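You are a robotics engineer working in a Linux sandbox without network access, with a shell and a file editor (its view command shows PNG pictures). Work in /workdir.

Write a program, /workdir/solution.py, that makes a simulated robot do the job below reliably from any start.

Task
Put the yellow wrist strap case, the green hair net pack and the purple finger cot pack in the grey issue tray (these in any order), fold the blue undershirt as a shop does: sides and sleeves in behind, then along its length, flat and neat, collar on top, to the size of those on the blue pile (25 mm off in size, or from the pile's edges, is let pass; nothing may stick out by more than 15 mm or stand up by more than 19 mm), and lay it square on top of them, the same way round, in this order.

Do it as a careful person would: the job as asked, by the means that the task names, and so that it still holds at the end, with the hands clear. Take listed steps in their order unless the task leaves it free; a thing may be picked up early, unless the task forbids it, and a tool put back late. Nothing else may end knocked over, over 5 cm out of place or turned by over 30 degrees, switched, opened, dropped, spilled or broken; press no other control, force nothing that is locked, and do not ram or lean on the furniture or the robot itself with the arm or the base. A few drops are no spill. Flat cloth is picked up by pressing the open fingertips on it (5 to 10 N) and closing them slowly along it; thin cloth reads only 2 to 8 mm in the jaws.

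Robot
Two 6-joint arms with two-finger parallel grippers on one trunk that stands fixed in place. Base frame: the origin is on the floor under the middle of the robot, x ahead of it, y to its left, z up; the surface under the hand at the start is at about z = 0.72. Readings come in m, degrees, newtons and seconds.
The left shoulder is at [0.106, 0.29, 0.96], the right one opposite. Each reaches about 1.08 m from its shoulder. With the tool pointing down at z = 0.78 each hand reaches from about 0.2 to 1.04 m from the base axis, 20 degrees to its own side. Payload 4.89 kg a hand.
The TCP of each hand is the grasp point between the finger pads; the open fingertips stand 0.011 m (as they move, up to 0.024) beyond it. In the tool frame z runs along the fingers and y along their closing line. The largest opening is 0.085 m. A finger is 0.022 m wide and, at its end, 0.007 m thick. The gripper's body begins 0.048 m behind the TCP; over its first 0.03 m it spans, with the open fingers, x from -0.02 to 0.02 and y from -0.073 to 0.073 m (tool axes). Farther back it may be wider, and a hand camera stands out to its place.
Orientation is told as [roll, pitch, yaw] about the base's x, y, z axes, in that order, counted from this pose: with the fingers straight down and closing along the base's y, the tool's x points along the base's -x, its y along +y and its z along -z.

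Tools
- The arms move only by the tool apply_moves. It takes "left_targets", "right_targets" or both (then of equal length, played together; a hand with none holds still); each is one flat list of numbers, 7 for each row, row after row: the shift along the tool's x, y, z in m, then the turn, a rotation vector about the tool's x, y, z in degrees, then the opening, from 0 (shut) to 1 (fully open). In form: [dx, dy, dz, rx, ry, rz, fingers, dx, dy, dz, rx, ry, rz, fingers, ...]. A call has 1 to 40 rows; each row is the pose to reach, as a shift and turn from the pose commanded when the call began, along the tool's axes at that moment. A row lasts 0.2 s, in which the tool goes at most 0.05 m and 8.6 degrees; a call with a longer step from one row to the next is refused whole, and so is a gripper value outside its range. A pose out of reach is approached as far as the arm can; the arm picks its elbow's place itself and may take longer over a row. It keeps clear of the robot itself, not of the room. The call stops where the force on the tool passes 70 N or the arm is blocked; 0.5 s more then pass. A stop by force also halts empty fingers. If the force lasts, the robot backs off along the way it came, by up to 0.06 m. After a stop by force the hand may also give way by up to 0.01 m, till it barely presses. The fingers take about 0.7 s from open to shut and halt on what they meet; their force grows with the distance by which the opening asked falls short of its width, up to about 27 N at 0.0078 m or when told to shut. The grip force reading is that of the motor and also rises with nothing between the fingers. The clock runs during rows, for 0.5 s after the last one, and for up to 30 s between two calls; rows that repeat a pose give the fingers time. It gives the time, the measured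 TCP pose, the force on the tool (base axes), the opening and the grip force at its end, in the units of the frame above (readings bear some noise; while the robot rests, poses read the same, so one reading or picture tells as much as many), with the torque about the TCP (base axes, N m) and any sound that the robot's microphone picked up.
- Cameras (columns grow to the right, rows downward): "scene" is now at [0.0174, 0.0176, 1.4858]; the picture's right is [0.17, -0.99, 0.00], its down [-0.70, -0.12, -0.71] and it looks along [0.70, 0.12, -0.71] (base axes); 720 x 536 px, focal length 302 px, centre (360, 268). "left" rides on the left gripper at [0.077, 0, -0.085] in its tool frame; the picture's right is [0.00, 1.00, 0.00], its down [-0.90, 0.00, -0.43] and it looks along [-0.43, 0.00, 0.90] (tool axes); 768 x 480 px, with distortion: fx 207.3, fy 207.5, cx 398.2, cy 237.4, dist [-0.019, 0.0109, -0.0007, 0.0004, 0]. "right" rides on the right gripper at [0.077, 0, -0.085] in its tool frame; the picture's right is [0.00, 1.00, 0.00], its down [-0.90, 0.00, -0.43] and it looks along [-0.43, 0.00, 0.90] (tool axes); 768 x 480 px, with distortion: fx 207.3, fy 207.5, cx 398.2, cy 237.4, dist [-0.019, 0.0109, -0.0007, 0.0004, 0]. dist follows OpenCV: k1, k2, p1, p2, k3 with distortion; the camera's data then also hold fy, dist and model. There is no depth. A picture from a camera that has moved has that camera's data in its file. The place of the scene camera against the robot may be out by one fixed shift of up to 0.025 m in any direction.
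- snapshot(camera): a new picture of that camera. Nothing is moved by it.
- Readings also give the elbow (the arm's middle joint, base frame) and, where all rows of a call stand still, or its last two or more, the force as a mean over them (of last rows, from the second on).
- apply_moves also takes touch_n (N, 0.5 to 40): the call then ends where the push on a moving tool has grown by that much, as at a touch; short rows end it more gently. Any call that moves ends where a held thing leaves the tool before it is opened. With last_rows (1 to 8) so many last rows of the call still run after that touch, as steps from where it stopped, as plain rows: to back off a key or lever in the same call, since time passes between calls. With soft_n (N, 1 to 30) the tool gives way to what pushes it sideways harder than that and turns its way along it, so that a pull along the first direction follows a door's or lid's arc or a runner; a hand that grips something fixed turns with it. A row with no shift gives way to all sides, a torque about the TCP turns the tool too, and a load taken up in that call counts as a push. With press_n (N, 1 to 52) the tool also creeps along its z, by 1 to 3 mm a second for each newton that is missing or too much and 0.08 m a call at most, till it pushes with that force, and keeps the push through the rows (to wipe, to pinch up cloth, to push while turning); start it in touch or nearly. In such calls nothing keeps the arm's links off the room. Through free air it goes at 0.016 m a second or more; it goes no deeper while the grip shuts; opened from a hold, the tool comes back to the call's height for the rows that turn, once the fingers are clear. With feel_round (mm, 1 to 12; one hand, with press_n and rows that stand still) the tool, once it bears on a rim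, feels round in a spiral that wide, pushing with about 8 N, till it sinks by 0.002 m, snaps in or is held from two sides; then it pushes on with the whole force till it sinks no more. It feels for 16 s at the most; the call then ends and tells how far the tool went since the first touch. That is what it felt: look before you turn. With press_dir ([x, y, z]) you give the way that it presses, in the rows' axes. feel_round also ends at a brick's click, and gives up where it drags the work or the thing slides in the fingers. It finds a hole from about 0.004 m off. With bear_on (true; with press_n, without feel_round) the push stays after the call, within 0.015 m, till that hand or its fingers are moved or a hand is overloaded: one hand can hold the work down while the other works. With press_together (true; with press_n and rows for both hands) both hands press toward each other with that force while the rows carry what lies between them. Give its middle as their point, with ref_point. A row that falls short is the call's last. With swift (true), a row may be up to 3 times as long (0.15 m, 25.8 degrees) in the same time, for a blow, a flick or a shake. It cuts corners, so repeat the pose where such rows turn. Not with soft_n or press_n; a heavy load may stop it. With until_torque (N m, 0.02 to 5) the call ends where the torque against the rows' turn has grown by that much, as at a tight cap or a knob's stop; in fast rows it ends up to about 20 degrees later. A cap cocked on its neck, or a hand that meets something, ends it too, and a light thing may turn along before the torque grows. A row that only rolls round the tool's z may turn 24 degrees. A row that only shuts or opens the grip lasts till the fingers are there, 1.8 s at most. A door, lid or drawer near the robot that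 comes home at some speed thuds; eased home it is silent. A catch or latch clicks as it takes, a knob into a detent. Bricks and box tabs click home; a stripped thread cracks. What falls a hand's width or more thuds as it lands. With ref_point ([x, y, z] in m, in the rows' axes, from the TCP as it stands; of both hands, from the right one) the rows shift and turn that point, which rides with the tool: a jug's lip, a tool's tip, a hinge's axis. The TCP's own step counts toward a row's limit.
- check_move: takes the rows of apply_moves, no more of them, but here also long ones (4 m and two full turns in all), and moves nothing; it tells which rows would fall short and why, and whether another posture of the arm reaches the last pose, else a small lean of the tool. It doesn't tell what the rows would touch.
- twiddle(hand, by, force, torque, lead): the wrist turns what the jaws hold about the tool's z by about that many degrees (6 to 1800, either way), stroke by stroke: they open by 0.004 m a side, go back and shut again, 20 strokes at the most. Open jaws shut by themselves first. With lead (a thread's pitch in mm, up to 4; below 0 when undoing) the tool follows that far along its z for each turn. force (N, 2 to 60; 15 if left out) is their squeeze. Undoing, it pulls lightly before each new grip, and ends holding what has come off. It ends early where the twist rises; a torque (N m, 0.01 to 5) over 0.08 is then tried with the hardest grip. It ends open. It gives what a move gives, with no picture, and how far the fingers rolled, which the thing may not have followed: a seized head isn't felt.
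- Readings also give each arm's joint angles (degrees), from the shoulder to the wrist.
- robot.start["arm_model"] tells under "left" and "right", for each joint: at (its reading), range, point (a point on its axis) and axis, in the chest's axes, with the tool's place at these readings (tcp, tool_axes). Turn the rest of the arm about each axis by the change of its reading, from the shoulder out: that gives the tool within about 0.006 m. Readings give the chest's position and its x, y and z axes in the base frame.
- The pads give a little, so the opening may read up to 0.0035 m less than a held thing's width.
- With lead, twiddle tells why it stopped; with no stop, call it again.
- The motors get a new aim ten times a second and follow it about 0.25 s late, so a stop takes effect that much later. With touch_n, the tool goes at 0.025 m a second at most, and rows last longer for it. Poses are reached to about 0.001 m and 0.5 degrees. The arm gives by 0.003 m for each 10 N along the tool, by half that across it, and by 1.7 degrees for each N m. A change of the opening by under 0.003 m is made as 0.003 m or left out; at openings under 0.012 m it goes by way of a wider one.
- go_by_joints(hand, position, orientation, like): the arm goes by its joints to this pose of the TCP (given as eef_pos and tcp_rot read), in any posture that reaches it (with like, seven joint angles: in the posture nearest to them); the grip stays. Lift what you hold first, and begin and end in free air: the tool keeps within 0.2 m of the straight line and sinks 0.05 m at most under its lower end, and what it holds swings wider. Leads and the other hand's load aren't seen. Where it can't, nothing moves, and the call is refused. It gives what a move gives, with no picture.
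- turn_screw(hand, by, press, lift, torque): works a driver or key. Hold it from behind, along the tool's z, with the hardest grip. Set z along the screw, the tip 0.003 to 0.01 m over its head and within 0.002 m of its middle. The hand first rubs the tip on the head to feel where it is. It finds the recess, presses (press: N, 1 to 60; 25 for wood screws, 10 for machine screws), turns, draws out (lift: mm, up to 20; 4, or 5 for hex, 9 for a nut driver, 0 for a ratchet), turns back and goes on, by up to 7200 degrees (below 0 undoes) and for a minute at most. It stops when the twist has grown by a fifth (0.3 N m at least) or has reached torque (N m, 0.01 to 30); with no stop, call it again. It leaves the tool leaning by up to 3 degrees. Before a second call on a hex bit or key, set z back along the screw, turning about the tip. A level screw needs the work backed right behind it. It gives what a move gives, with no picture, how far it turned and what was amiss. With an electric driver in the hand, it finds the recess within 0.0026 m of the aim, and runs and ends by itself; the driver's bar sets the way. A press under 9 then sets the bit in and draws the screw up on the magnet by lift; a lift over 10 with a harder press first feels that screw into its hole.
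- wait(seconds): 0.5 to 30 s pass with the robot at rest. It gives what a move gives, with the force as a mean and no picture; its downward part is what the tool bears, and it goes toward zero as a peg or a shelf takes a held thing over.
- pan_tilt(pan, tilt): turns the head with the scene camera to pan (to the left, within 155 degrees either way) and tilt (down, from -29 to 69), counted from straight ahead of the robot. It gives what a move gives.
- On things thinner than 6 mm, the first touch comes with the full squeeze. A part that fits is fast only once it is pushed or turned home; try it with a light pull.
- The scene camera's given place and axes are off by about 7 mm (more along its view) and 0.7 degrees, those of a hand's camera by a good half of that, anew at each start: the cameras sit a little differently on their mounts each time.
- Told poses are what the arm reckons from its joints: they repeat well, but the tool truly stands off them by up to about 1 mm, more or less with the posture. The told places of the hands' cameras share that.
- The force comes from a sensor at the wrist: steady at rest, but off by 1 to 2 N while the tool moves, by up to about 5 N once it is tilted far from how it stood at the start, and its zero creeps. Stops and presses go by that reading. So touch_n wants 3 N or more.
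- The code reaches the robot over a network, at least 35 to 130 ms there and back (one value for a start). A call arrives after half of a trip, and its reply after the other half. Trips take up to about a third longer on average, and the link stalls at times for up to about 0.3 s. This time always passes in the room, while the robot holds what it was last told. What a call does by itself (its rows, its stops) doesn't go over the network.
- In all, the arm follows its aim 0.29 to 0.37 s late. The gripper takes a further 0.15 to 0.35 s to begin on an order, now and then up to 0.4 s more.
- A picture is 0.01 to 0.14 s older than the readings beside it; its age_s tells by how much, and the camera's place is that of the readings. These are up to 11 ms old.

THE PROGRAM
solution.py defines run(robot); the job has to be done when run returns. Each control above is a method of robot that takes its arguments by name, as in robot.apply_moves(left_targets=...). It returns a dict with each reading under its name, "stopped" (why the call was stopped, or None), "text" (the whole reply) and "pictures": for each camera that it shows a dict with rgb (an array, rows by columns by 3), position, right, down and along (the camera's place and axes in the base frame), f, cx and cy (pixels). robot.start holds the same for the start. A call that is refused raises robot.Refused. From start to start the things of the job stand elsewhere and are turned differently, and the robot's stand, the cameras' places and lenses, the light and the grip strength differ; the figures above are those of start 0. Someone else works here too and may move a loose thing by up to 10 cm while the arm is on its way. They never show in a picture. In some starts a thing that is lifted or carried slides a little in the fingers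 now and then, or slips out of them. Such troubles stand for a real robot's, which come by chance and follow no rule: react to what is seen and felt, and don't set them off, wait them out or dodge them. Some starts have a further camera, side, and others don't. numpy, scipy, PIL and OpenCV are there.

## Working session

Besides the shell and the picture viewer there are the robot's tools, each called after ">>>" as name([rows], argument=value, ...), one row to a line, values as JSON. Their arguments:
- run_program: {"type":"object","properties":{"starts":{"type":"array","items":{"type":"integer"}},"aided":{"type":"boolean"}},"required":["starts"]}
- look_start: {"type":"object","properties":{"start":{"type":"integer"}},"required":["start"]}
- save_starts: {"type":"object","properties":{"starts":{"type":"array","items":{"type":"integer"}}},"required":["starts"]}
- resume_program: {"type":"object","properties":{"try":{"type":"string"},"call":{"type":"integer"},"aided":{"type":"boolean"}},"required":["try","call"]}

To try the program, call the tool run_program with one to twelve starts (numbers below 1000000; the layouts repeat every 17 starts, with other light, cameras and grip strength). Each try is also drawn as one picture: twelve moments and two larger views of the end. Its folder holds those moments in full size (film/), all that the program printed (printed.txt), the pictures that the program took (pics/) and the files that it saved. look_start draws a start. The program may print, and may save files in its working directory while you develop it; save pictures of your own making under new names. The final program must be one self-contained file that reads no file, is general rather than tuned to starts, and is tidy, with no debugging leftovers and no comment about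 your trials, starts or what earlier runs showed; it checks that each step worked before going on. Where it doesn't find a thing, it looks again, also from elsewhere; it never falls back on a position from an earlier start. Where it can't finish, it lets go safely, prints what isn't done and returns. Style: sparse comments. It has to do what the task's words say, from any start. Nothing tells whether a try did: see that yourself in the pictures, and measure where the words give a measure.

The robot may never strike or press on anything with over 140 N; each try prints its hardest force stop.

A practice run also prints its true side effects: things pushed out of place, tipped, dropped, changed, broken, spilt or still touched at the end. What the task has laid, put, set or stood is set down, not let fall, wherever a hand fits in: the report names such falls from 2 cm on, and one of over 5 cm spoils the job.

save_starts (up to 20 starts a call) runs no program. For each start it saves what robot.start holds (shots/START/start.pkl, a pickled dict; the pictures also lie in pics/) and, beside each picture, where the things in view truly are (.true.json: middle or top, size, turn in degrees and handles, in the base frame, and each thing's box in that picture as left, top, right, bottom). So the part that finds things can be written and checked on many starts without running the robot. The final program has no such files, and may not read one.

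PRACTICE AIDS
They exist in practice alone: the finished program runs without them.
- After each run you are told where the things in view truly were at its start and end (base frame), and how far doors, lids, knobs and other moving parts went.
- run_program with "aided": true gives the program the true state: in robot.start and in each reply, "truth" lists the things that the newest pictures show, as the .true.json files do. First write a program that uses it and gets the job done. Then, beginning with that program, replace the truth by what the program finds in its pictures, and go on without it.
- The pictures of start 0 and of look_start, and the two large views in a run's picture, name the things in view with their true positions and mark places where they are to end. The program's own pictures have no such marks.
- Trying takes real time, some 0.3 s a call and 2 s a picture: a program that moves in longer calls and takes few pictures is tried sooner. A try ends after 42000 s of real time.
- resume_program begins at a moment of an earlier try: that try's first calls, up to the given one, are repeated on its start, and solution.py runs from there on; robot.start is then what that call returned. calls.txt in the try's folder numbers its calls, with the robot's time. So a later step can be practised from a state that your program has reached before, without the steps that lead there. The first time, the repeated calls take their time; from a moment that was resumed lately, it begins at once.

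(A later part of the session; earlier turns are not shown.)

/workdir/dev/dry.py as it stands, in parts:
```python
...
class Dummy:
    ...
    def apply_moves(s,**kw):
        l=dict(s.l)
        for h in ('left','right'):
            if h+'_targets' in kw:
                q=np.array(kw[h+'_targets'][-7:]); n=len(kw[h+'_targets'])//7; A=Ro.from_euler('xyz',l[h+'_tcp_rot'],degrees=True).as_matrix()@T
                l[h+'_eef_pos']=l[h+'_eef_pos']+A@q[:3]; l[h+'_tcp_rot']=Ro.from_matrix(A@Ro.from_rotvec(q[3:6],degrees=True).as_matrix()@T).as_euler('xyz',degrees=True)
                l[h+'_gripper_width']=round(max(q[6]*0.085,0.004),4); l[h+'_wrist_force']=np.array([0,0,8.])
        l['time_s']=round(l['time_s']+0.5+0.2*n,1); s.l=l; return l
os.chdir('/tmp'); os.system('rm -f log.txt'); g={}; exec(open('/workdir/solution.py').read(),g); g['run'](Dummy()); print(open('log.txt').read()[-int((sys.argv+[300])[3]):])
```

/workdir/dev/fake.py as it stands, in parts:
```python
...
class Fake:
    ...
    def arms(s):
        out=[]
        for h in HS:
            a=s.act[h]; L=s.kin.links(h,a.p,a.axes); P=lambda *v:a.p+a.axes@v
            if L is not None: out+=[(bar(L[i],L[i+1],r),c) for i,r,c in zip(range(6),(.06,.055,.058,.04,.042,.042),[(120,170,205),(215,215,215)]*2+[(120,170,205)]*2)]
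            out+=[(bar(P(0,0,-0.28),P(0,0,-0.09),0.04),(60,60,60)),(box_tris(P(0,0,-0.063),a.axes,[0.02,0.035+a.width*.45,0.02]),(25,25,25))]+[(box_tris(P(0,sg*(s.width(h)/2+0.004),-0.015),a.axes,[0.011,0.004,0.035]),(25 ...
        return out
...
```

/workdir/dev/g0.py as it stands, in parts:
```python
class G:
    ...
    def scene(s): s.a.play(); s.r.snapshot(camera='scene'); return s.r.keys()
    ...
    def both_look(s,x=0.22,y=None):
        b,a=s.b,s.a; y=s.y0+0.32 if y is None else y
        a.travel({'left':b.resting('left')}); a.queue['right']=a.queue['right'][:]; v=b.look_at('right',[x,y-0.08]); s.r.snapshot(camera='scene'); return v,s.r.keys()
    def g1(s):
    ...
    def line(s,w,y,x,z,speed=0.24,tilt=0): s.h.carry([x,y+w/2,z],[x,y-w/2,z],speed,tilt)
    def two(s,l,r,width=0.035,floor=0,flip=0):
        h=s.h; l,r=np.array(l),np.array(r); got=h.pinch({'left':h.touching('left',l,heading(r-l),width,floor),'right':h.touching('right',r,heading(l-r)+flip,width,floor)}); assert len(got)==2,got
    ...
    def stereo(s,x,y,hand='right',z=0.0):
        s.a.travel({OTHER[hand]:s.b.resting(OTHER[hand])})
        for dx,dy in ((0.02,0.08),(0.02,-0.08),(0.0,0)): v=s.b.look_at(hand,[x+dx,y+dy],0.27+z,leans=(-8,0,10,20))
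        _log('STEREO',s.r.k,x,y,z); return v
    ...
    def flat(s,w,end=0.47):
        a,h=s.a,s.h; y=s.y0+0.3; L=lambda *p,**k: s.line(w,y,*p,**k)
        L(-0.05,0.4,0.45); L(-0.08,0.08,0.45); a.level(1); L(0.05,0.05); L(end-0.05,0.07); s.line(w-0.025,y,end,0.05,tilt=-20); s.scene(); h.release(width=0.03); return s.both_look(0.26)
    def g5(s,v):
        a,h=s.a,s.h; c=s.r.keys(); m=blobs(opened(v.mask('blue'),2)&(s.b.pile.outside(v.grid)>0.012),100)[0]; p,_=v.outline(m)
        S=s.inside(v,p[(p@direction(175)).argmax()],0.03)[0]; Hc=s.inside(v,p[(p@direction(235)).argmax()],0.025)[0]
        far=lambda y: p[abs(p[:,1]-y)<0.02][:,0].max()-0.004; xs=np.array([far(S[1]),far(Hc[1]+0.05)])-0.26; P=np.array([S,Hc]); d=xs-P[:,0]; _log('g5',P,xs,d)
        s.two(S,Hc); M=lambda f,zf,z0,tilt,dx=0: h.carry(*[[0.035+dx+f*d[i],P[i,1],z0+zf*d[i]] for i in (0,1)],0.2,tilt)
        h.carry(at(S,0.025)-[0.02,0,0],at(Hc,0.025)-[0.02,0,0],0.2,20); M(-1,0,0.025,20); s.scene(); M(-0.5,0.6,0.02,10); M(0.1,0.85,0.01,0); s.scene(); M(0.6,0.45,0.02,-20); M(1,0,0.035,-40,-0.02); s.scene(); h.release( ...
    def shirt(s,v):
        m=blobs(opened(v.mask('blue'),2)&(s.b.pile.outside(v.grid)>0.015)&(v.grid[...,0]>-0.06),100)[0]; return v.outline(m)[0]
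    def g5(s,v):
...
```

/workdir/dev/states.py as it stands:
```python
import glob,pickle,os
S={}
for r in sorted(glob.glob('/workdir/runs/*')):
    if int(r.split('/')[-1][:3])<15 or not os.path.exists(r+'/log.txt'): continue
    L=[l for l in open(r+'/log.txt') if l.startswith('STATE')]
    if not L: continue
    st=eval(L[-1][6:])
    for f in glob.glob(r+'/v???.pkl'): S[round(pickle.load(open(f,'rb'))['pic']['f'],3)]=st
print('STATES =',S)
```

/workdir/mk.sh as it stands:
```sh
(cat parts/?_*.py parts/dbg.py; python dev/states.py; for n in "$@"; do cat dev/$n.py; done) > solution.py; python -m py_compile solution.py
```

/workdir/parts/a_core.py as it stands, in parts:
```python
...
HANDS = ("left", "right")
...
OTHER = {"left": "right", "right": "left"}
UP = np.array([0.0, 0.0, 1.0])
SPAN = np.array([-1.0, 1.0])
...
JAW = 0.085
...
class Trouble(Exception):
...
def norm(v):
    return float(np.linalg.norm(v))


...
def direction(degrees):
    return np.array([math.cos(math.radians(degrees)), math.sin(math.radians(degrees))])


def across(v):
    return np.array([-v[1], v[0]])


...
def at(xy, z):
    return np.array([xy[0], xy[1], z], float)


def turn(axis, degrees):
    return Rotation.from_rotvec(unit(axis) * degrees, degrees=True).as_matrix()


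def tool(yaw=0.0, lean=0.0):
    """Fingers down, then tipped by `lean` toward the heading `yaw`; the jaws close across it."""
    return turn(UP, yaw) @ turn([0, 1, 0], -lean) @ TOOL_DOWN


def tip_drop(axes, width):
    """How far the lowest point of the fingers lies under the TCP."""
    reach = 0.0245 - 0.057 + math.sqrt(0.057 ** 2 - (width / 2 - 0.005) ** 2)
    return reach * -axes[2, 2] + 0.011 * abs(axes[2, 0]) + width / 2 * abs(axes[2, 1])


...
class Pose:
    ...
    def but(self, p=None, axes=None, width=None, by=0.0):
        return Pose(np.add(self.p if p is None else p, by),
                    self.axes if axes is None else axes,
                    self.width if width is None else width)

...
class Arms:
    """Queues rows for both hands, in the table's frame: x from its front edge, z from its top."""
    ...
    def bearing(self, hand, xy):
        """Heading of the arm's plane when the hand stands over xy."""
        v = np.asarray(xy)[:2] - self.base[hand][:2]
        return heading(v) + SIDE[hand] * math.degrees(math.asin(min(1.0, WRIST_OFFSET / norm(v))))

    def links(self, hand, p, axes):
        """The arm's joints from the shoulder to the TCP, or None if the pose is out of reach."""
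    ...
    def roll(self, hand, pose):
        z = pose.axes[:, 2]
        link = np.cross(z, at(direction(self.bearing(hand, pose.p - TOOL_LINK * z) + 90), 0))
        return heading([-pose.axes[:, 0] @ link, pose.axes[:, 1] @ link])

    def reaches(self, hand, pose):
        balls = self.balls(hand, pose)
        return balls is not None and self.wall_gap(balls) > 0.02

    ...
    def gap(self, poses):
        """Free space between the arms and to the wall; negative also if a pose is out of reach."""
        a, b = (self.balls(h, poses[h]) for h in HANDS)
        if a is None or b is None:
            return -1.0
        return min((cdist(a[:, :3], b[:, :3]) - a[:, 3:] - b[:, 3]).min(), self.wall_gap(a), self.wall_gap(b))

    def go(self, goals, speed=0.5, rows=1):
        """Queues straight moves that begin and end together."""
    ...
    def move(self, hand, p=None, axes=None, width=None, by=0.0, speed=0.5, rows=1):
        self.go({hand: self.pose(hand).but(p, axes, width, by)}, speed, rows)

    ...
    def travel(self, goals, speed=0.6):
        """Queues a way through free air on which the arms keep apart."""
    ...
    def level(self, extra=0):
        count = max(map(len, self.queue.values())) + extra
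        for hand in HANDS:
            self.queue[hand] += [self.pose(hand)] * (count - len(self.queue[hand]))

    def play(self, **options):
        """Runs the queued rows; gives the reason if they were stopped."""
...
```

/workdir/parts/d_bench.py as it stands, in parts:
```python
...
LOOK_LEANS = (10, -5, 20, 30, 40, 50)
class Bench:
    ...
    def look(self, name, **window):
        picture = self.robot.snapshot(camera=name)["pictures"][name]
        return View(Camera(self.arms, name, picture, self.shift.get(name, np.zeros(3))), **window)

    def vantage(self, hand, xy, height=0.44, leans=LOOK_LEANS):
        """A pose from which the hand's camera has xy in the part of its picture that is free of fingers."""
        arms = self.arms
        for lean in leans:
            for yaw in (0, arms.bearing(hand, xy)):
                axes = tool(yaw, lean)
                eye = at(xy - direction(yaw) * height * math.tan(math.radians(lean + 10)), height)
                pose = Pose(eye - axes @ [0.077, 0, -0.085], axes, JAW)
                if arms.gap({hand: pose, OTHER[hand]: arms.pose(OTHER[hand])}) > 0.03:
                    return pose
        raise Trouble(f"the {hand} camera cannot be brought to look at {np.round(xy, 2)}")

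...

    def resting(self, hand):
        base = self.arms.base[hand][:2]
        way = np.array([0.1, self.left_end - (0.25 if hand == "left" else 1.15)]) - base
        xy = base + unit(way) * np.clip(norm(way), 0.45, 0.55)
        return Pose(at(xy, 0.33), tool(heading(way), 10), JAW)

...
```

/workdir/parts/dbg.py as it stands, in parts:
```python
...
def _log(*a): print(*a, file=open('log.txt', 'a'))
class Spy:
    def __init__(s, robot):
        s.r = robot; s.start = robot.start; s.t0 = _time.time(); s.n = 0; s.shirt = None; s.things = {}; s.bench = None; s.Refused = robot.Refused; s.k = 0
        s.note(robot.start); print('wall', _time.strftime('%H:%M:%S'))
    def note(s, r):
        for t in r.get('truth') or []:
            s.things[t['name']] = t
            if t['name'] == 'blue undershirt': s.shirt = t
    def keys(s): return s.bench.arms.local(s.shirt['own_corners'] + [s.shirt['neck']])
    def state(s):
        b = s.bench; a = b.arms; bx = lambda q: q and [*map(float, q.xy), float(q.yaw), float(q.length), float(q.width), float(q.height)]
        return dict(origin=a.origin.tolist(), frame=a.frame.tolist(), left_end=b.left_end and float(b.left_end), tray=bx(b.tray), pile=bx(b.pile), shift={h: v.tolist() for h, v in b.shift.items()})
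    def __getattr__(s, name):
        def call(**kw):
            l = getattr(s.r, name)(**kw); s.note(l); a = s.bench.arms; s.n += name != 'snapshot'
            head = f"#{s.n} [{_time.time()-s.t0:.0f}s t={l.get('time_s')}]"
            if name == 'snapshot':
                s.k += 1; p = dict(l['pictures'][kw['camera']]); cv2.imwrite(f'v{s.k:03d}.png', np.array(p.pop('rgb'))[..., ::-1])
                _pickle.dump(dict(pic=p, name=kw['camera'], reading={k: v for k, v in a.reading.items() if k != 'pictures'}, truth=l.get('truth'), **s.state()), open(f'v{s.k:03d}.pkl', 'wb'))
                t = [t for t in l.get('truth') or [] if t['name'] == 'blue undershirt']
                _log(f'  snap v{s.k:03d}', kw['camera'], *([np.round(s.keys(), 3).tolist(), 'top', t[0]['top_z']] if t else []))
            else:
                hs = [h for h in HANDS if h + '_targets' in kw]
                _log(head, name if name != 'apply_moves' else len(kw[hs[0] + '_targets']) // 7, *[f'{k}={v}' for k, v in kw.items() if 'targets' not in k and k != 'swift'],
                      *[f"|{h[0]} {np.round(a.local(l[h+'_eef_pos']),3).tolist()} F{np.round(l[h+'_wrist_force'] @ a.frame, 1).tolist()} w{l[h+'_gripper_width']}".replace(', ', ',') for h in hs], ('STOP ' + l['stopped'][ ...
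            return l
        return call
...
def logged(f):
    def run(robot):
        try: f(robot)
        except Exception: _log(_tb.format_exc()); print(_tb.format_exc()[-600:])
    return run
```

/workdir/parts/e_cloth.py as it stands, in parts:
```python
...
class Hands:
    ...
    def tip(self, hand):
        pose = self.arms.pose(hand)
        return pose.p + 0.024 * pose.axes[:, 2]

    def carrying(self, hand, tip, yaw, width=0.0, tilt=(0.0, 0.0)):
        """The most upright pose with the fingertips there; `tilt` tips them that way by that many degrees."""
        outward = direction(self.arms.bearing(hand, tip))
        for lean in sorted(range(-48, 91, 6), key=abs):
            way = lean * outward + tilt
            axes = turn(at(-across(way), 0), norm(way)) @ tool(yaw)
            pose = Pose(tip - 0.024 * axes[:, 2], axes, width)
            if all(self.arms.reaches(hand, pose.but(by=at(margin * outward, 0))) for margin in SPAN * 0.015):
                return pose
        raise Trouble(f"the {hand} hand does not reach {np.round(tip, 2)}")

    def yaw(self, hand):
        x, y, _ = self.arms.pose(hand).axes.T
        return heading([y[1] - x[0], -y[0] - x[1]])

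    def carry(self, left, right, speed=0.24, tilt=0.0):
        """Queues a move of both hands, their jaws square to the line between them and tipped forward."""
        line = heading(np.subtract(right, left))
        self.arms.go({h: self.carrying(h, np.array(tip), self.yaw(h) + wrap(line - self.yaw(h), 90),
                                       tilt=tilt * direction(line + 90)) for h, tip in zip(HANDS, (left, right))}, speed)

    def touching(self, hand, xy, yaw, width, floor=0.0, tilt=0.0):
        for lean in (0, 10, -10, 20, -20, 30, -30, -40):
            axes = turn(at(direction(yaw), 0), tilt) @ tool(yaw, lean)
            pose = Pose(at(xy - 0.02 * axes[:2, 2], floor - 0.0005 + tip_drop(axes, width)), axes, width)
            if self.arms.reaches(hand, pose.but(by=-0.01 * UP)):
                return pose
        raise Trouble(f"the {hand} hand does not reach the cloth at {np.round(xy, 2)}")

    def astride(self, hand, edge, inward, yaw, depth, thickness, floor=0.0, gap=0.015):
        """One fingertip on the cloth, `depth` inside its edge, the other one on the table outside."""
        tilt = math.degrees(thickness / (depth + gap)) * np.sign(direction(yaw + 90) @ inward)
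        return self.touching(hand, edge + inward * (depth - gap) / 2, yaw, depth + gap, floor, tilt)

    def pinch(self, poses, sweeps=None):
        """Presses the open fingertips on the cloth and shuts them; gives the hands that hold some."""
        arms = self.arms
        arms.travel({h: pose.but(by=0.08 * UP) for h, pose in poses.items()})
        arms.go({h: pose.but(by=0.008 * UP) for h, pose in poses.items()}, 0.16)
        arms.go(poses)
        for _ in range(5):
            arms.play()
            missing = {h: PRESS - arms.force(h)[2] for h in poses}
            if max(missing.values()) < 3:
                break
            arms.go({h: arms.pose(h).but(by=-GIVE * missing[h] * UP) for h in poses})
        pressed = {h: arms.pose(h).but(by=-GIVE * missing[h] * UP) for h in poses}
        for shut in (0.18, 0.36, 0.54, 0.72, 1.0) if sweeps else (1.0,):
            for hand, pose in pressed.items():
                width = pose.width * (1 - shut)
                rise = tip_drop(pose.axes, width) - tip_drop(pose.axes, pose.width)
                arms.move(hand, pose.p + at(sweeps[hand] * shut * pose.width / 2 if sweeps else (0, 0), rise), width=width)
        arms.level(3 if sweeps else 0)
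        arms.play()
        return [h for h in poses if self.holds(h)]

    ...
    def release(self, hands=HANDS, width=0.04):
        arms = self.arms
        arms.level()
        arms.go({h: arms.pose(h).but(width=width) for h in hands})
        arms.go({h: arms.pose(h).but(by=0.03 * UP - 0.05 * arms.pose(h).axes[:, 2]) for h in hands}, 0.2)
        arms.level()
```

```bash
cd /workdir && python - <<'E'
s=open('parts/e_cloth.py').read()
old=s[s.index("        for shut in (0.18"):s.index("        return [h for h in poses if")]
new='''        for left in (0.8, 0.5, 0.0) if max(pose.width for pose in poses.values()) > 0.052 else (0.0,):
            for hand, pose in pressed.items():
                rise = tip_drop(pose.axes, pose.width * left) - tip_drop(pose.axes, pose.width)
                arms.move(hand, pose.p + rise * UP, width=pose.width * left)
        arms.play()
        if max(map(arms.width, poses)) > 0.012:
            arms.go({h: arms.pose(h) for h in poses}, rows=3)
            arms.play()
'''
s=s.replace(old,new).replace("poses, sweeps=None","poses")
open('parts/e_cloth.py','w').write(s)
s=open('parts/dbg.py').read()
s=s.replace("            return l\n","            if STRICT and l.get('stopped') and 'touch_n' not in kw: raise RuntimeError(l['stopped'])\n            return l\n").replace("class Spy:","STRICT = True\nclass Spy:").replace("_log(_tb.format_exc()); print(_tb.format_exc()[-600:])","_log('FAIL', *[f'{q.name}:{q.lineno}' for q in _tb.extract_tb(__import__('sys').exc_info()[2])], _tb.format_exc().splitlines()[-1])")
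open('parts/dbg.py','w').write(s)
E
cat > dev/f3.py <<'E'
@logged
def run(robot):
    g=G(robot); h=g.h; a=g.a
    assert len(h.pinch({'left':h.touching('left',np.array([0.2,0.29]),-90,0.05),'right':h.touching('right',np.array([0.2,-0.258]),90,0.07)}))==2
    w=0.56; y=g.y0+0.3; g.line(w,y,0.2,0.2,0.4); g.line(0.59,y,0.15,0.52,0.45); g.scene()
    g.g5(g.flat(0.59,0.46)[0]); g.stereo(0.16,0.12)
E
sh mk.sh g0 f3; python dev/dry.py 016_21 5 200 | tail -8
```

```text
wall 11:52:08
0.035], [0.228, 0.107, 0.006], [-0.022, 0.156, 0.0], [0.319, 0.33, 0.002]] top 0.767
FAIL run:904 run:985 stereo:956 look_at:573 look:555 __init__:422 Trouble: the right camera does not see the table
```

>>> resume_program(try="016_start21", call=99, aided=true)

```text
start 21: the program ran to its end; ended at 192 s after 26 calls; force stops 0; side effects: none; picture: runs/026_start21/film.png
truly, at the start (base frame, m): yellow wrist strap case middle [0.678, 0.432, 0.733], turned -84.0 degrees; tray top [0.888, 0.401, 0.724], turned -123.0 degrees; green hair net pack middle [0.568, 0.374, 0.735], turned -91.0 degrees; purple finger cot pack middle [0.488, 0.367, 0.735], turned 80.0 degrees; blue undershirt middle [0.69, -0.026, 0.759], its own corners (two of the hem, then the upper outer ends) [[0.561, 0.005, 0.722], [0.642, -0.012, 0.722], [0.684, -0.096, 0.721], [0.598, 0.086, 0.721]], the middle of its top edge [0.811, -0.023, 0.722], 14% lying open; grey issue tray middle [0.888, 0.401, 0.737], turned -123.0 degrees
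truly, at the end (base frame, m): yellow wrist strap case middle [0.922, 0.375, 0.737], turned -33.0 degrees; tray top [0.888, 0.4, 0.724], turned -123.0 degrees; green hair net pack middle [0.858, 0.448, 0.739], turned -33.0 degrees; purple finger cot pack middle [0.828, 0.399, 0.739], turned 146.0 degrees; blue undershirt middle [0.617, 0.017, 0.729], its own corners (two of the hem, then the upper outer ends) [[0.685, -0.254, 0.731], [0.613, -0.334, 0.732], [0.668, 0.226, 0.739], [0.531, 0.159, 0.725]], the middle of its top edge [0.634, 0.316, 0.722], 46% lying open; grey issue tray middle [0.888, 0.4, 0.737], turned -123.0 degrees
wall 11:52:23
```

```bash
cd /workdir/dev && python sh.py 026_21 "" 4 0.8 && cp ../v/a.png ../v/b.png && python st.py 026_21
```

```text
#1 t151.0 9 |l [.201,.29,.023] F[-.1,.4,5.6] w0.0507 |r [.201,-.257,.019] F[-1.1,-.6,10.6] w0.0712 
#2 t152.8 3 |l [.201,.29,.026] F[1.6,-.3,7.9] w0.0036 |r [.2,-.256,.028] F[-1.3,-.1,9.2] w0.0232 
#3 t154.0 3 |l [.201,.29,.026] F[1.6,.1,7.2] w0.0036 |r [.2,-.256,.028] F[.9,-.9,9.2] w0.0061 
#4 t156.9 7 |l [.15,.288,.544] F[.5,-1.3,-.4] w0.0036 |r [.151,-.302,.543] F[-.2,.7,-.7] w0.0055 
  snap v001 scene [[.139,-.265,.48],[.135,-.325,.148],[.168,.203,.048],[.135,.161,.316],[.155,.313,.417]] top 1.263
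#5 t161.8 21 |l [.46,.276,.075] F[.2,.1,.4] w0.0036 |r [.461,-.288,.073] F[.0,-.9,.0] w0.0055 
  snap v002 scene [[.423,-.255,.023],[.124,-.337,.015],[-.002,.211,.001],[.268,.155,.005],[.37,.309,.013]] top 0.792
  snap v003 right [[.428,-.258,.011],[.124,-.337,.015],[-.002,.211,.001],[.268,.155,.005],[.368,.312,.002]] top 0.756
#7 t168.9 9 |l [.02,.212,.024] F[-1.0,-.4,6.4] w0.0428 |r [.12,-.315,.024] F[-1.0,.2,6.0] w0.042 
#8 t174.5 1 |l [.02,.212,.026] F[1.1,-1.3,5.3] w0.0032 |r [.122,-.315,.026] F[.3,-.1,10.3] w0.0032 
g5 [[ 0.0204986  0.2115014]
 [ 0.1211904 -.316    ]] [.215 0.229] [.1945014 0.1078096]
#9 t179.6 18 |l [.049,.211,.199] F[.4,.2,-.3] w0.0032 |r [.04,-.316,.124] F[-.5,-.8,.3] w0.0029 
  snap v005 scene [[.225,-.254,.011],[.041,-.328,.124],[.034,.212,.175],[.07,.159,.005],[.172,.315,.002]] top 0.909
#10 t182.1 8 |l [.235,.209,.044] F[.0,.6,.1] w0.0032 |r [.148,-.317,.042] F[.6,-.4,.1] w0.0029 
  snap v006 scene [[.225,-.254,.011],[.145,-.33,.041],[.208,.214,.035],[.071,.159,.005],[.174,.316,.002]] top 0.78
  snap v007 right [[.225,-.254,.011],[.153,-.334,.012],[.208,.226,.019],[.071,.159,.005],[.174,.316,.002]] top 0.755
STEREO 11 0.16 0.12 0.0
```

View /workdir/v/b.png

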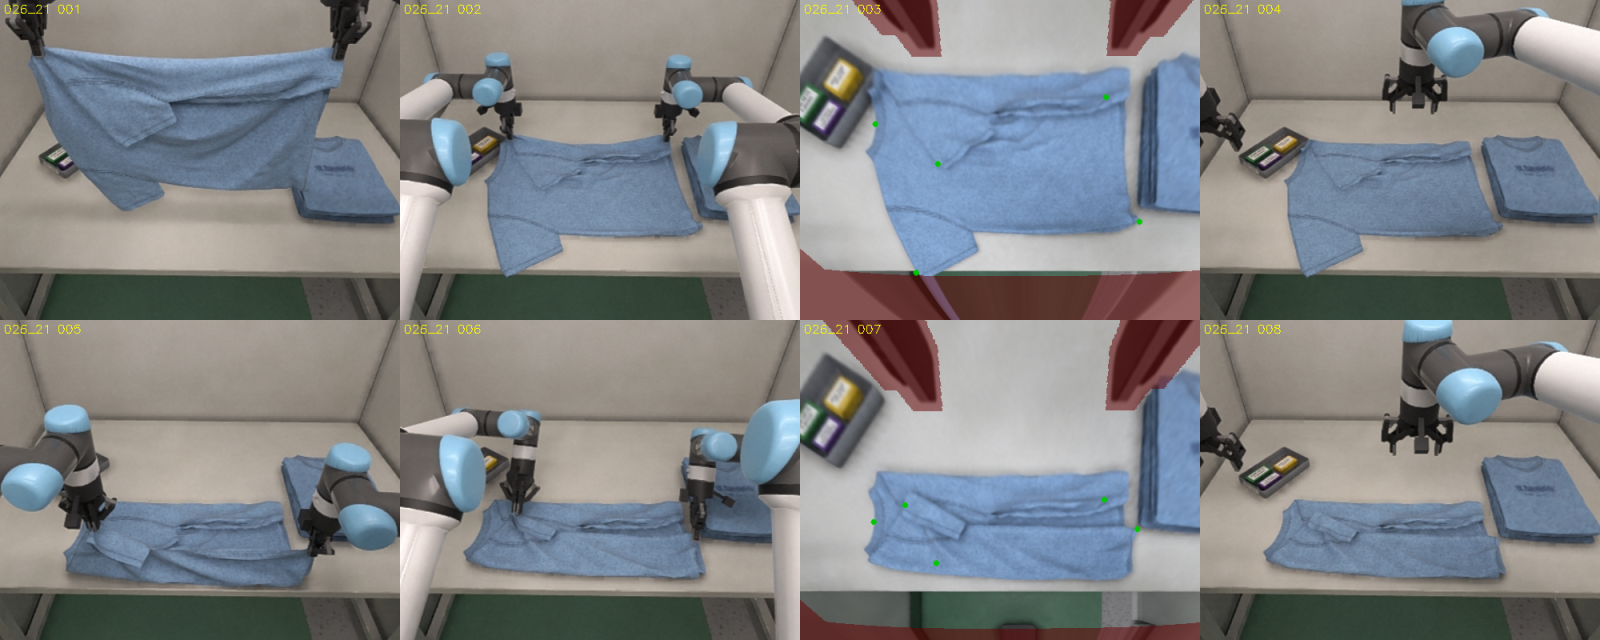

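```bash
cd /workdir && cat >> dev/g0.py <<'E'
    def press(s,xy,yaw,width=0.0,floor=0.0,hand='right'):
        p=s.h.touching(hand,np.array(xy),yaw,width,floor+0.003); a=s.a; a.travel({hand:p.but(by=0.07*UP)},0.24); a.level(1); a.go({hand:p},0.15); a.play(); a.go({hand:p.but(by=0.07*UP)},0.2); a.level(1)
E
cat > dev/f3.py <<'E'
@logged
def run(robot):
    g=G(robot); h=g.h; a=g.a; X=np.array([1.,0])
    assert len(h.pinch({'left':h.astride('left',np.array([0.034,-0.265]),X,-90,0.038,0.003,gap=0.012),'right':h.astride('right',np.array([0.288,-0.265]),-X,90,0.038,0.003,gap=0.012)}))==2
    L=lambda y,z,tilt=0,sp=0.2: h.carry([0.045,y,z],[0.277,y,z],sp,tilt)
    L(-0.24,0.07); L(-0.02,0.25); g.scene(); L(0.15,0.16,-15); L(0.265,0.04,-30); g.scene(); h.release(width=0.05); g.stereo(0.16,0.14); g.scene()
    a.move('right',width=0.02)
    for xy in ([0.055,0.025],[0.12,0.022],[0.265,0.025]): g.press(xy,90,0.02)
    g.stereo(0.16,0.14)
E
sh mk.sh g0 f3; python dev/dry.py 026_21 11 200 | tail -8;tail -1 runs/026_start21/calls.txt
```

```text
wall 11:59:47
.208, 0.226, 0.019], [0.071, 0.159, 0.005], [0.174, 0.316, 0.002]] top 0.755
FAIL run:904 run:987 stereo:956 look_at:572 play:246 Trouble: a move is out of reach or brings the arms too close together

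125 192.4 s snapshot
```

>>> resume_program(try="026_start21", call=125, aided=true)

```text
start 21: the program ran to its end; ended at 204 s after 8 calls; force stops 0; side effects: undershirt is still touched; picture: runs/027_start21/film.png
truly, at the start (base frame, m): yellow wrist strap case middle [0.678, 0.432, 0.733], turned -84.0 degrees; tray top [0.888, 0.401, 0.724], turned -123.0 degrees; green hair net pack middle [0.568, 0.374, 0.735], turned -91.0 degrees; purple finger cot pack middle [0.488, 0.367, 0.735], turned 80.0 degrees; blue undershirt middle [0.69, -0.026, 0.759], its own corners (two of the hem, then the upper outer ends) [[0.561, 0.005, 0.722], [0.642, -0.012, 0.722], [0.684, -0.096, 0.721], [0.598, 0.086, 0.721]], the middle of its top edge [0.811, -0.023, 0.722], 14% lying open; grey issue tray middle [0.888, 0.401, 0.737], turned -123.0 degrees
truly, at the end (base frame, m): yellow wrist strap case middle [0.922, 0.375, 0.737], turned -33.0 degrees; tray top [0.888, 0.4, 0.724], turned -123.0 degrees; green hair net pack middle [0.858, 0.448, 0.739], turned -33.0 degrees; purple finger cot pack middle [0.828, 0.399, 0.739], turned 146.0 degrees; blue undershirt middle [0.621, 0.192, 0.737], its own corners (two of the hem, then the upper outer ends) [[0.71, 0.278, 0.751], [0.578, 0.203, 0.773], [0.671, 0.256, 0.729], [0.535, 0.191, 0.725]], the middle of its top edge [0.634, 0.349, 0.722], 22% lying open; grey issue tray middle [0.888, 0.4, 0.737], turned -123.0 degrees
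wall 12:05:38
```

```bash
cd /workdir/dev && cat > both.sh <<'E'
cd /workdir/dev; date; python sh.py $1 "$2" ${3:-4} 0.736 && cp ../v/a.png ../v/b.png && python st.py ${4:-$1} 2>/dev/null && python -c "
import cv2,numpy as np
a,b=cv2.imread('../v/a.png'),cv2.imread('../v/b.png'); w=max(a.shape[1],b.shape[1]); cv2.imwrite('../v/a.png',np.vstack([np.pad(i,((0,0),(0,w-i.shape[1]),(0,0))) for i in (b,a)]))"
E
sh both.sh 027_21 "" 4 026_21,027_21
```

```text
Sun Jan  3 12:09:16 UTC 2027
#1 t195.2 10 |l [.046,-.265,.025] F[.3,.4,4.9] w0.05 |r [.277,-.266,.026] F[-1.0,-.9,10.6] w0.0511 
#2 t196.0 1 |l [.046,-.265,.025] F[-.2,.0,5.4] w0.05 |r [.277,-.266,.026] F[-1.5,-.5,9.8] w0.0511 
#3 t198.1 1 |l [.047,-.266,.029] F[2.9,.4,11.0] w0.0061 |r [.278,-.266,.03] F[-2.4,-.4,14.1] w0.0072 
#4 t200.7 10 |l [.046,-.02,.275] F[2.4,-.1,-1.3] w0.0047 |r [.277,-.02,.273] F[-2.2,-.9,-1.0] w0.0068 
  snap v001 scene [[.247,-.008,.245],[.12,-.087,.241],[.21,.222,.018],[.071,.159,.005],[.174,.316,.002]] top 0.997
#5 t203.4 10 |l [.045,.277,.061] F[2.0,-.8,-.5] w0.0047 |r [.262,.266,.06] F[-4.5,-2.1,.0] w0.0068 
  snap v002 scene [[.25,.278,.032],[.118,.203,.053],[.211,.256,.009],[.075,.191,.005],[.174,.349,.002]] top 0.797
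FAIL run:904 run:987 stereo:956 look_at:572 play:246 <run_path>.Trouble: a move is out of reach or brings the arms too close together
```

View /workdir/v/a.png

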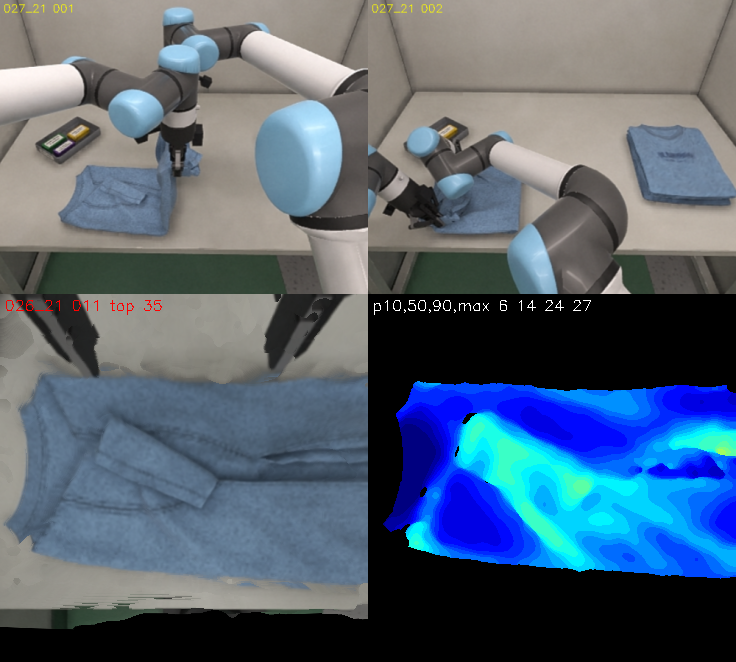

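```bash
cd /workdir && python - <<'E'
s=open('parts/d_bench.py').read()
old=s[s.index("    def vantage("):s.index("    def resting(")]
new='''    def vantage(self, hand, xy, height=0.44, leans=LOOK_LEANS, other=None):
        """A pose from which the hand's camera has xy in the part of its picture that is free of fingers."""
        arms = self.arms
        for lean in leans:
            for yaw in (0, arms.bearing(hand, xy)):
                axes = tool(yaw, lean)
                eye = at(xy - direction(yaw) * height * math.tan(math.radians(lean + 10)), height)
                pose = Pose(eye - axes @ [0.077, 0, -0.085], axes, JAW)
                if arms.gap({hand: pose, OTHER[hand]: other or arms.pose(OTHER[hand])}) > 0.03:
                    return pose
        raise Trouble(f"the {hand} camera cannot be brought to look at {np.round(xy, 2)}")

    def look_at(self, hand, xy, height=0.44, leans=LOOK_LEANS, alone=False, **window):
        """Looks with a hand's camera; with `alone`, the other hand goes out of the way."""
        goals = {OTHER[hand]: self.resting(OTHER[hand])} if alone else {}
        goals[hand] = self.vantage(hand, np.array(xy), height, leans, goals.get(OTHER[hand]))
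        self.arms.travel(goals)
        self.arms.level(1)
        self.arms.play()
        return self.look(hand, **window)

'''
open('parts/d_bench.py','w').write(s.replace(old,new))
s=open('dev/g0.py').read()
s=s.replace("        s.a.travel({OTHER[hand]:s.b.resting(OTHER[hand])})\n","").replace("leans=(-8,0,10,20))","leans=(-8,0,10,20),alone=True)").replace("a.travel({'left':b.resting('left')}); a.queue['right']=a.queue['right'][:]; v=b.look_at('right',[x,y-0.08])","v=b.look_at('right',[x,y-0.08],alone=True)")
open('dev/g0.py','w').write(s)
E
cat > dev/f3.py <<'E'
@logged
def run(robot):
    g=G(robot); h=g.h; a=g.a; X=np.array([1.,0])
    h.release(width=0.05); g.stereo(0.16,0.17); g.scene()
    for xy in ([0.055,0.055],[0.12,0.052],[0.265,0.055]): g.press(xy,90,0.02)
    g.stereo(0.16,0.17)
E
sh mk.sh g0 f3; python dev/dry.py 027_21 2 200 | tail -3;tail -1 runs/027_start21/calls.txt
```

```text
  snap v007 right [[0.25, 0.278, 0.032], [0.118, 0.203, 0.053], [0.211, 0.256, 0.009], [0.075, 0.191, 0.005], [0.174, 0.349, 0.002]] top 0.797
STEREO 7 0.16 0.17 0.0

133 203.5 s snapshot
```

>>> resume_program(try="027_start21", call=133, aided=true)

```text
start 21: the program ran to its end; ended at 224 s after 17 calls; force stops 0; side effects: none; picture: runs/028_start21/film.png
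truly, at the start (base frame, m): yellow wrist strap case middle [0.678, 0.432, 0.733], turned -84.0 degrees; tray top [0.888, 0.401, 0.724], turned -123.0 degrees; green hair net pack middle [0.568, 0.374, 0.735], turned -91.0 degrees; purple finger cot pack middle [0.488, 0.367, 0.735], turned 80.0 degrees; blue undershirt middle [0.69, -0.026, 0.759], its own corners (two of the hem, then the upper outer ends) [[0.561, 0.005, 0.722], [0.642, -0.012, 0.722], [0.684, -0.096, 0.721], [0.598, 0.086, 0.721]], the middle of its top edge [0.811, -0.023, 0.722], 14% lying open; grey issue tray middle [0.888, 0.401, 0.737], turned -123.0 degrees
truly, at the end (base frame, m): yellow wrist strap case middle [0.922, 0.375, 0.737], turned -33.0 degrees; tray top [0.888, 0.4, 0.724], turned -123.0 degrees; green hair net pack middle [0.858, 0.448, 0.739], turned -33.0 degrees; purple finger cot pack middle [0.828, 0.399, 0.739], turned 146.0 degrees; blue undershirt middle [0.619, 0.189, 0.735], its own corners (two of the hem, then the upper outer ends) [[0.695, 0.28, 0.757], [0.582, 0.199, 0.758], [0.669, 0.257, 0.733], [0.533, 0.189, 0.725]], the middle of its top edge [0.631, 0.349, 0.722], 22% lying open; grey issue tray middle [0.888, 0.4, 0.737], turned -123.0 degrees
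wall 12:12:35
```

```bash
sh /workdir/dev/both.sh 028_21
```

```text
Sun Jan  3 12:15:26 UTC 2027
  snap v001 right [[.235,.281,.037],[.122,.2,.039],[.209,.258,.013],[.073,.189,.005],[.171,.349,.002]] top 0.781
STEREO 3 0.16 0.17 0.0
#4 t213.7 15 |l [.101,.369,.33] F[.3,.2,-.4] w0.0847 |r [.058,.054,.032] F[-1.5,-2.8,14.6] w0.0199 
#5 t216.2 9 |l [.101,.369,.33] F[.7,-.1,.0] w0.0847 |r [.123,.052,.03] F[-.8,-1.7,11.6] w0.0196 
#6 t219.0 11 |l [.101,.369,.33] F[.5,.3,-.1] w0.0847 |r [.267,.055,.029] F[-.7,-.7,6.2] w0.0199 
  snap v005 right [[.235,.28,.037],[.122,.199,.038],[.209,.257,.013],[.073,.189,.005],[.171,.349,.002]] top 0.781
STEREO 7 0.16 0.17 0.0
```

View /workdir/v/a.png

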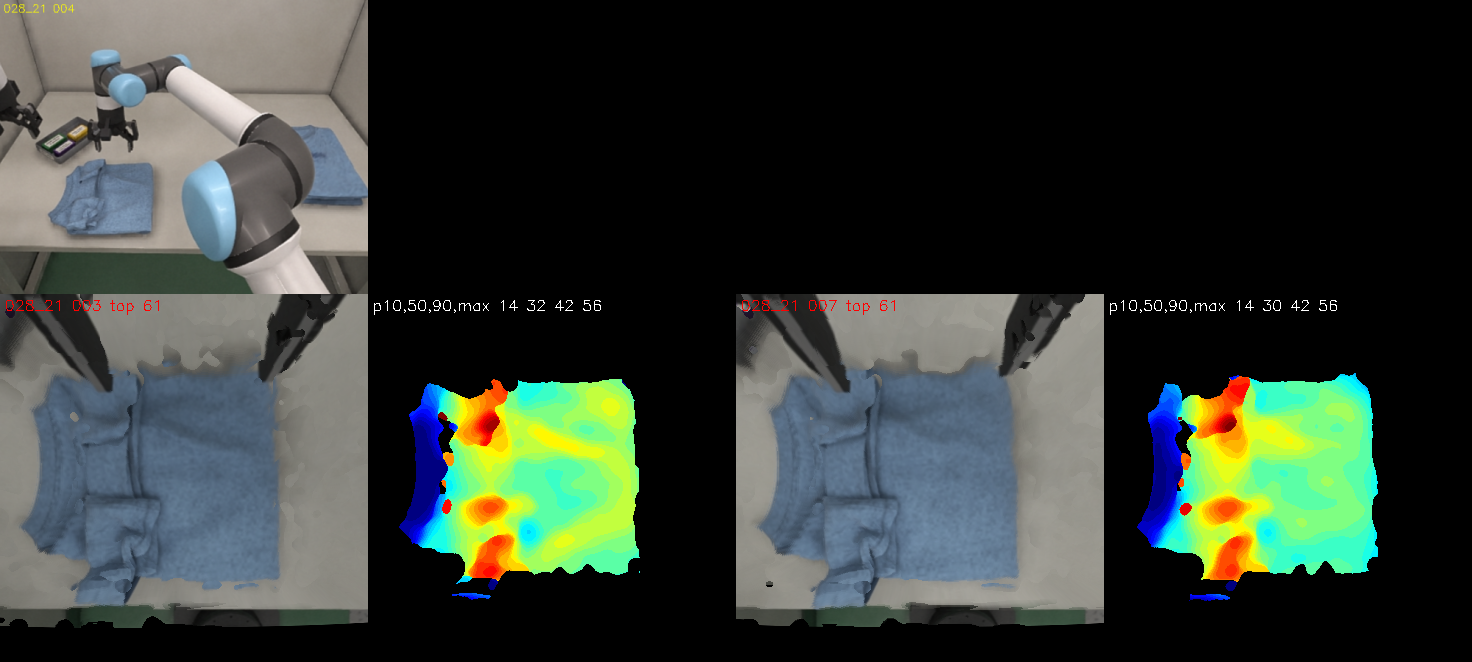

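```bash
cd /workdir && grep "156.9" runs/026_start21/calls.txt; cat > dev/f3.py <<'E'
@logged
def run(robot):
    g=G(robot); h=g.h; a=g.a; y=g.y0+0.31; L=lambda *p,**k: g.line(0.59,y,*p,**k); fold,H=0.31,0.255
    L(-0.05,0.45,0.45); L(-0.08,0.2,0.45); a.level(1); L(0.05,0.15); L(fold+0.1,H-0.04); L(fold,H); L(fold-0.13,H-0.11,tilt=25); L(fold-0.245,0.025,tilt=45); h.release(width=0.03); v=g.stereo(0.16,0.03)
    p=g.shirt(v); yc=p[:,1].max()-0.342; q=p[abs(p[:,1]-yc)<0.02][:,0]; x0,x1=q.min()+0.035,q.max()-0.035; _log(yc,q.min(),q.max())
    g.two([x0,yc],[x1,yc],0.075,flip=180)
    L=lambda y,z,tilt=0,sp=0.2: h.carry([x0-0.002,y,z],[x1+0.002,y,z],sp,tilt)
    L(0.16,0.16); g.scene(); L(0.2,0.265); g.scene(); L(0.05,0.235,0,0.3); L(-0.1,0.15,0,0.3); g.scene(); L(-0.24,0.03,10); h.release(width=0.04); g.stereo(0.16,-0.1)
E
sh mk.sh g0 f3; python dev/dry.py 026_21 1 200 | tail -3
```

```text
104 156.9 s apply_moves
105 156.9 s snapshot
wall 12:15:58
FAIL run:907 run:987 stereo:958 look_at:575 play:246 Trouble: a move is out of reach or brings the arms too close together
```

```bash
cd /workdir && python - <<'E'
s=open('parts/dbg.py').read()
s+='''_play = Arms.play
def _spyplay(s, **kw):
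    q = {h: list(s.queue[h]) or [s.sent[h]] for h in HANDS}
    try: return _play(s, **kw)
    except Trouble:
        n = max(map(len, q.values())); P = [{h: q[h][min(i, len(q[h]) - 1)] for h in HANDS} for i in range(n)]; G = [s.gap(p) for p in P]; i = int(np.argmin(G))
        _log('gaps', np.round(G, 2).tolist(), *[(h, np.round(p.p, 3), np.round(p.axes[:, 2], 2), s.links(h, p.p, p.axes) is not None, round(s.roll(h, p))) for h, p in P[i].items()]); raise
Arms.play = _spyplay
'''
open('parts/dbg.py','w').write(s)
E
sh mk.sh g0 f3; python dev/dry.py 026_21 1 700 | tail -3
```

```text
gaps [0.19, 0.18, 0.18, 0.18, 0.18, 0.18, 0.18, 0.18, 0.18, 0.18, 0.18, 0.18, 0.18, 0.18, 0.18, 0.18, 0.18, 0.18, 0.18, 0.18, 0.18, 0.18, 0.18, 0.18, 0.18, 0.18, 0.18, 0.18, 0.18, 0.18, -1.0, -1.0, -1.0, 0.18, 0.17, 0.16, 0.15, 0.12, 0.12] ('left', array([0.03 , 0.298, 0.075]), array([ 0.71, -0.  , -0.71]), False, 92) ('right', array([ 0.03 , -0.292,  0.075]), array([ 0.71,  0.  , -0.71]), False, -91)
FAIL run:907 run:995 stereo:966 look_at:575 _spyplay:913 play:246 Trouble: a move is out of reach or brings the arms too close together
```

```bash
cd /workdir && python - <<'E'
s=open('parts/e_cloth.py').read()
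old=s[s.index("    def carrying(self"):s.index("    def yaw(")]
new='''    def eased(self, hand, tip, axes, width):
        """The pose with the fingertips there that leans the least from these axes."""
        outward = at(direction(self.arms.bearing(hand, tip)), 0)
        for lean in sorted(range(-48, 91, 3), key=abs):
            leaning = turn(np.cross(outward, UP), lean) @ axes
            pose = Pose(tip - 0.024 * leaning[:, 2], leaning, width)
            if all(self.arms.reaches(hand, pose.but(by=margin * outward)) for margin in SPAN * 0.012):
                return pose
        raise Trouble(f"the {hand} hand does not reach {np.round(tip, 2)}")

    def carrying(self, hand, tip, yaw, width=0.0, tilt=(0.0, 0.0)):
        """`tilt` tips the fingers that way by that many degrees."""
        return self.eased(hand, tip, turn(at(-across(tilt), 0), norm(tilt)) @ tool(yaw), width)

'''
s=s.replace(old,new).replace("arms.go({h: arms.pose(h).but(by=0.03 * UP - 0.05 * arms.pose(h).axes[:, 2]) for h in hands}, 0.2)","axes = {h: arms.pose(h).axes for h in hands}\n        arms.go({h: self.eased(h, self.tip(h) + 0.05 * UP - 0.04 * axes[h][:, 2], axes[h], width) for h in hands}, 0.2)")
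open('parts/e_cloth.py','w').write(s)
E
sh mk.sh g0 f3; python dev/dry.py 026_21 1 500 | tail -3
```

```text
gaps [0.19, 0.17, 0.14, 0.12, -1.0, -1.0, 0.05, 0.06, 0.06] ('left', array([ 0.129, -0.09 ,  0.094]), array([ 0., -0., -1.]), True, -33) ('right', array([ 0.457, -0.09 ,  0.094]), array([-0., -0., -1.]), False, 13)
FAIL run:911 run:1001 two:961 pinch:832 _spyplay:917 play:246 Trouble: a move is out of reach or brings the arms too close together
```

>>> resume_program(try="026_start21", call=105, aided=true)

```text
start 21: the program ran to its end; ended at 169 s after 7 calls; force stops 0; side effects: none; picture: runs/029_start21/film.png
truly, at the start (base frame, m): yellow wrist strap case middle [0.678, 0.432, 0.733], turned -84.0 degrees; tray top [0.888, 0.401, 0.724], turned -123.0 degrees; green hair net pack middle [0.568, 0.374, 0.735], turned -91.0 degrees; purple finger cot pack middle [0.488, 0.367, 0.735], turned 80.0 degrees; blue undershirt middle [0.69, -0.026, 0.759], its own corners (two of the hem, then the upper outer ends) [[0.561, 0.005, 0.722], [0.642, -0.012, 0.722], [0.684, -0.096, 0.721], [0.598, 0.086, 0.721]], the middle of its top edge [0.811, -0.023, 0.722], 14% lying open; grey issue tray middle [0.888, 0.401, 0.737], turned -123.0 degrees
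truly, at the end (base frame, m): yellow wrist strap case middle [0.922, 0.375, 0.737], turned -33.0 degrees; tray top [0.888, 0.4, 0.724], turned -123.0 degrees; green hair net pack middle [0.858, 0.448, 0.739], turned -33.0 degrees; purple finger cot pack middle [0.828, 0.399, 0.739], turned 146.0 degrees; blue undershirt middle [0.643, 0.023, 0.728], its own corners (two of the hem, then the upper outer ends) [[0.557, -0.249, 0.725], [0.642, -0.314, 0.736], [0.552, 0.218, 0.721], [0.715, 0.172, 0.725]], the middle of its top edge [0.628, 0.331, 0.722], 48% lying open
wall 12:18:37
```

```bash
sh /workdir/dev/both.sh 029_21
```

```text
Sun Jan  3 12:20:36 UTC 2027
  snap v001 right [[.097,-.249,.005],[.182,-.314,.016],[.092,.218,.001],[.255,.172,.005],[.168,.331,.002]] top 0.75
STEREO 3 0.16 0.03 0.0
0.01600000000000007 0.05399999999999999 0.31799999999999995
gaps [.19,.11,.06,.01,.01,.01,.01,.01] ('left',array([.089,.016,.094]),array([ 0.,-.,-1.]),True,-27) ('right',array([.283,.016,.094]),array([-.,-.,-1.]),True,23)
FAIL run:911 run:1001 two:961 pinch:832 _spyplay:917 play:246 <run_path>.Trouble: a move is out of reach or brings the arms too close together
Traceback (most recent call last):
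  File "/workdir/dev/sh.py", line 27, in <module>
    mont(ims,'../v/a.png',int(A[2] or 4),scale=float(A[3] or 0.8))
    ~~~~^^^^^^^^^^^^^^^^^^^^^^^^^^^^^^^^^^^^^^^^^^^^^^^^^^^^^^^^^^
  File "/workdir/dev/mont.py", line 10, in mont
    H=max(i.shape[0] for i in ims); W=max(i.shape[1] for i in ims); rows=-(-len(ims)//cols)
ValueError: max() iterable argument is empty
```

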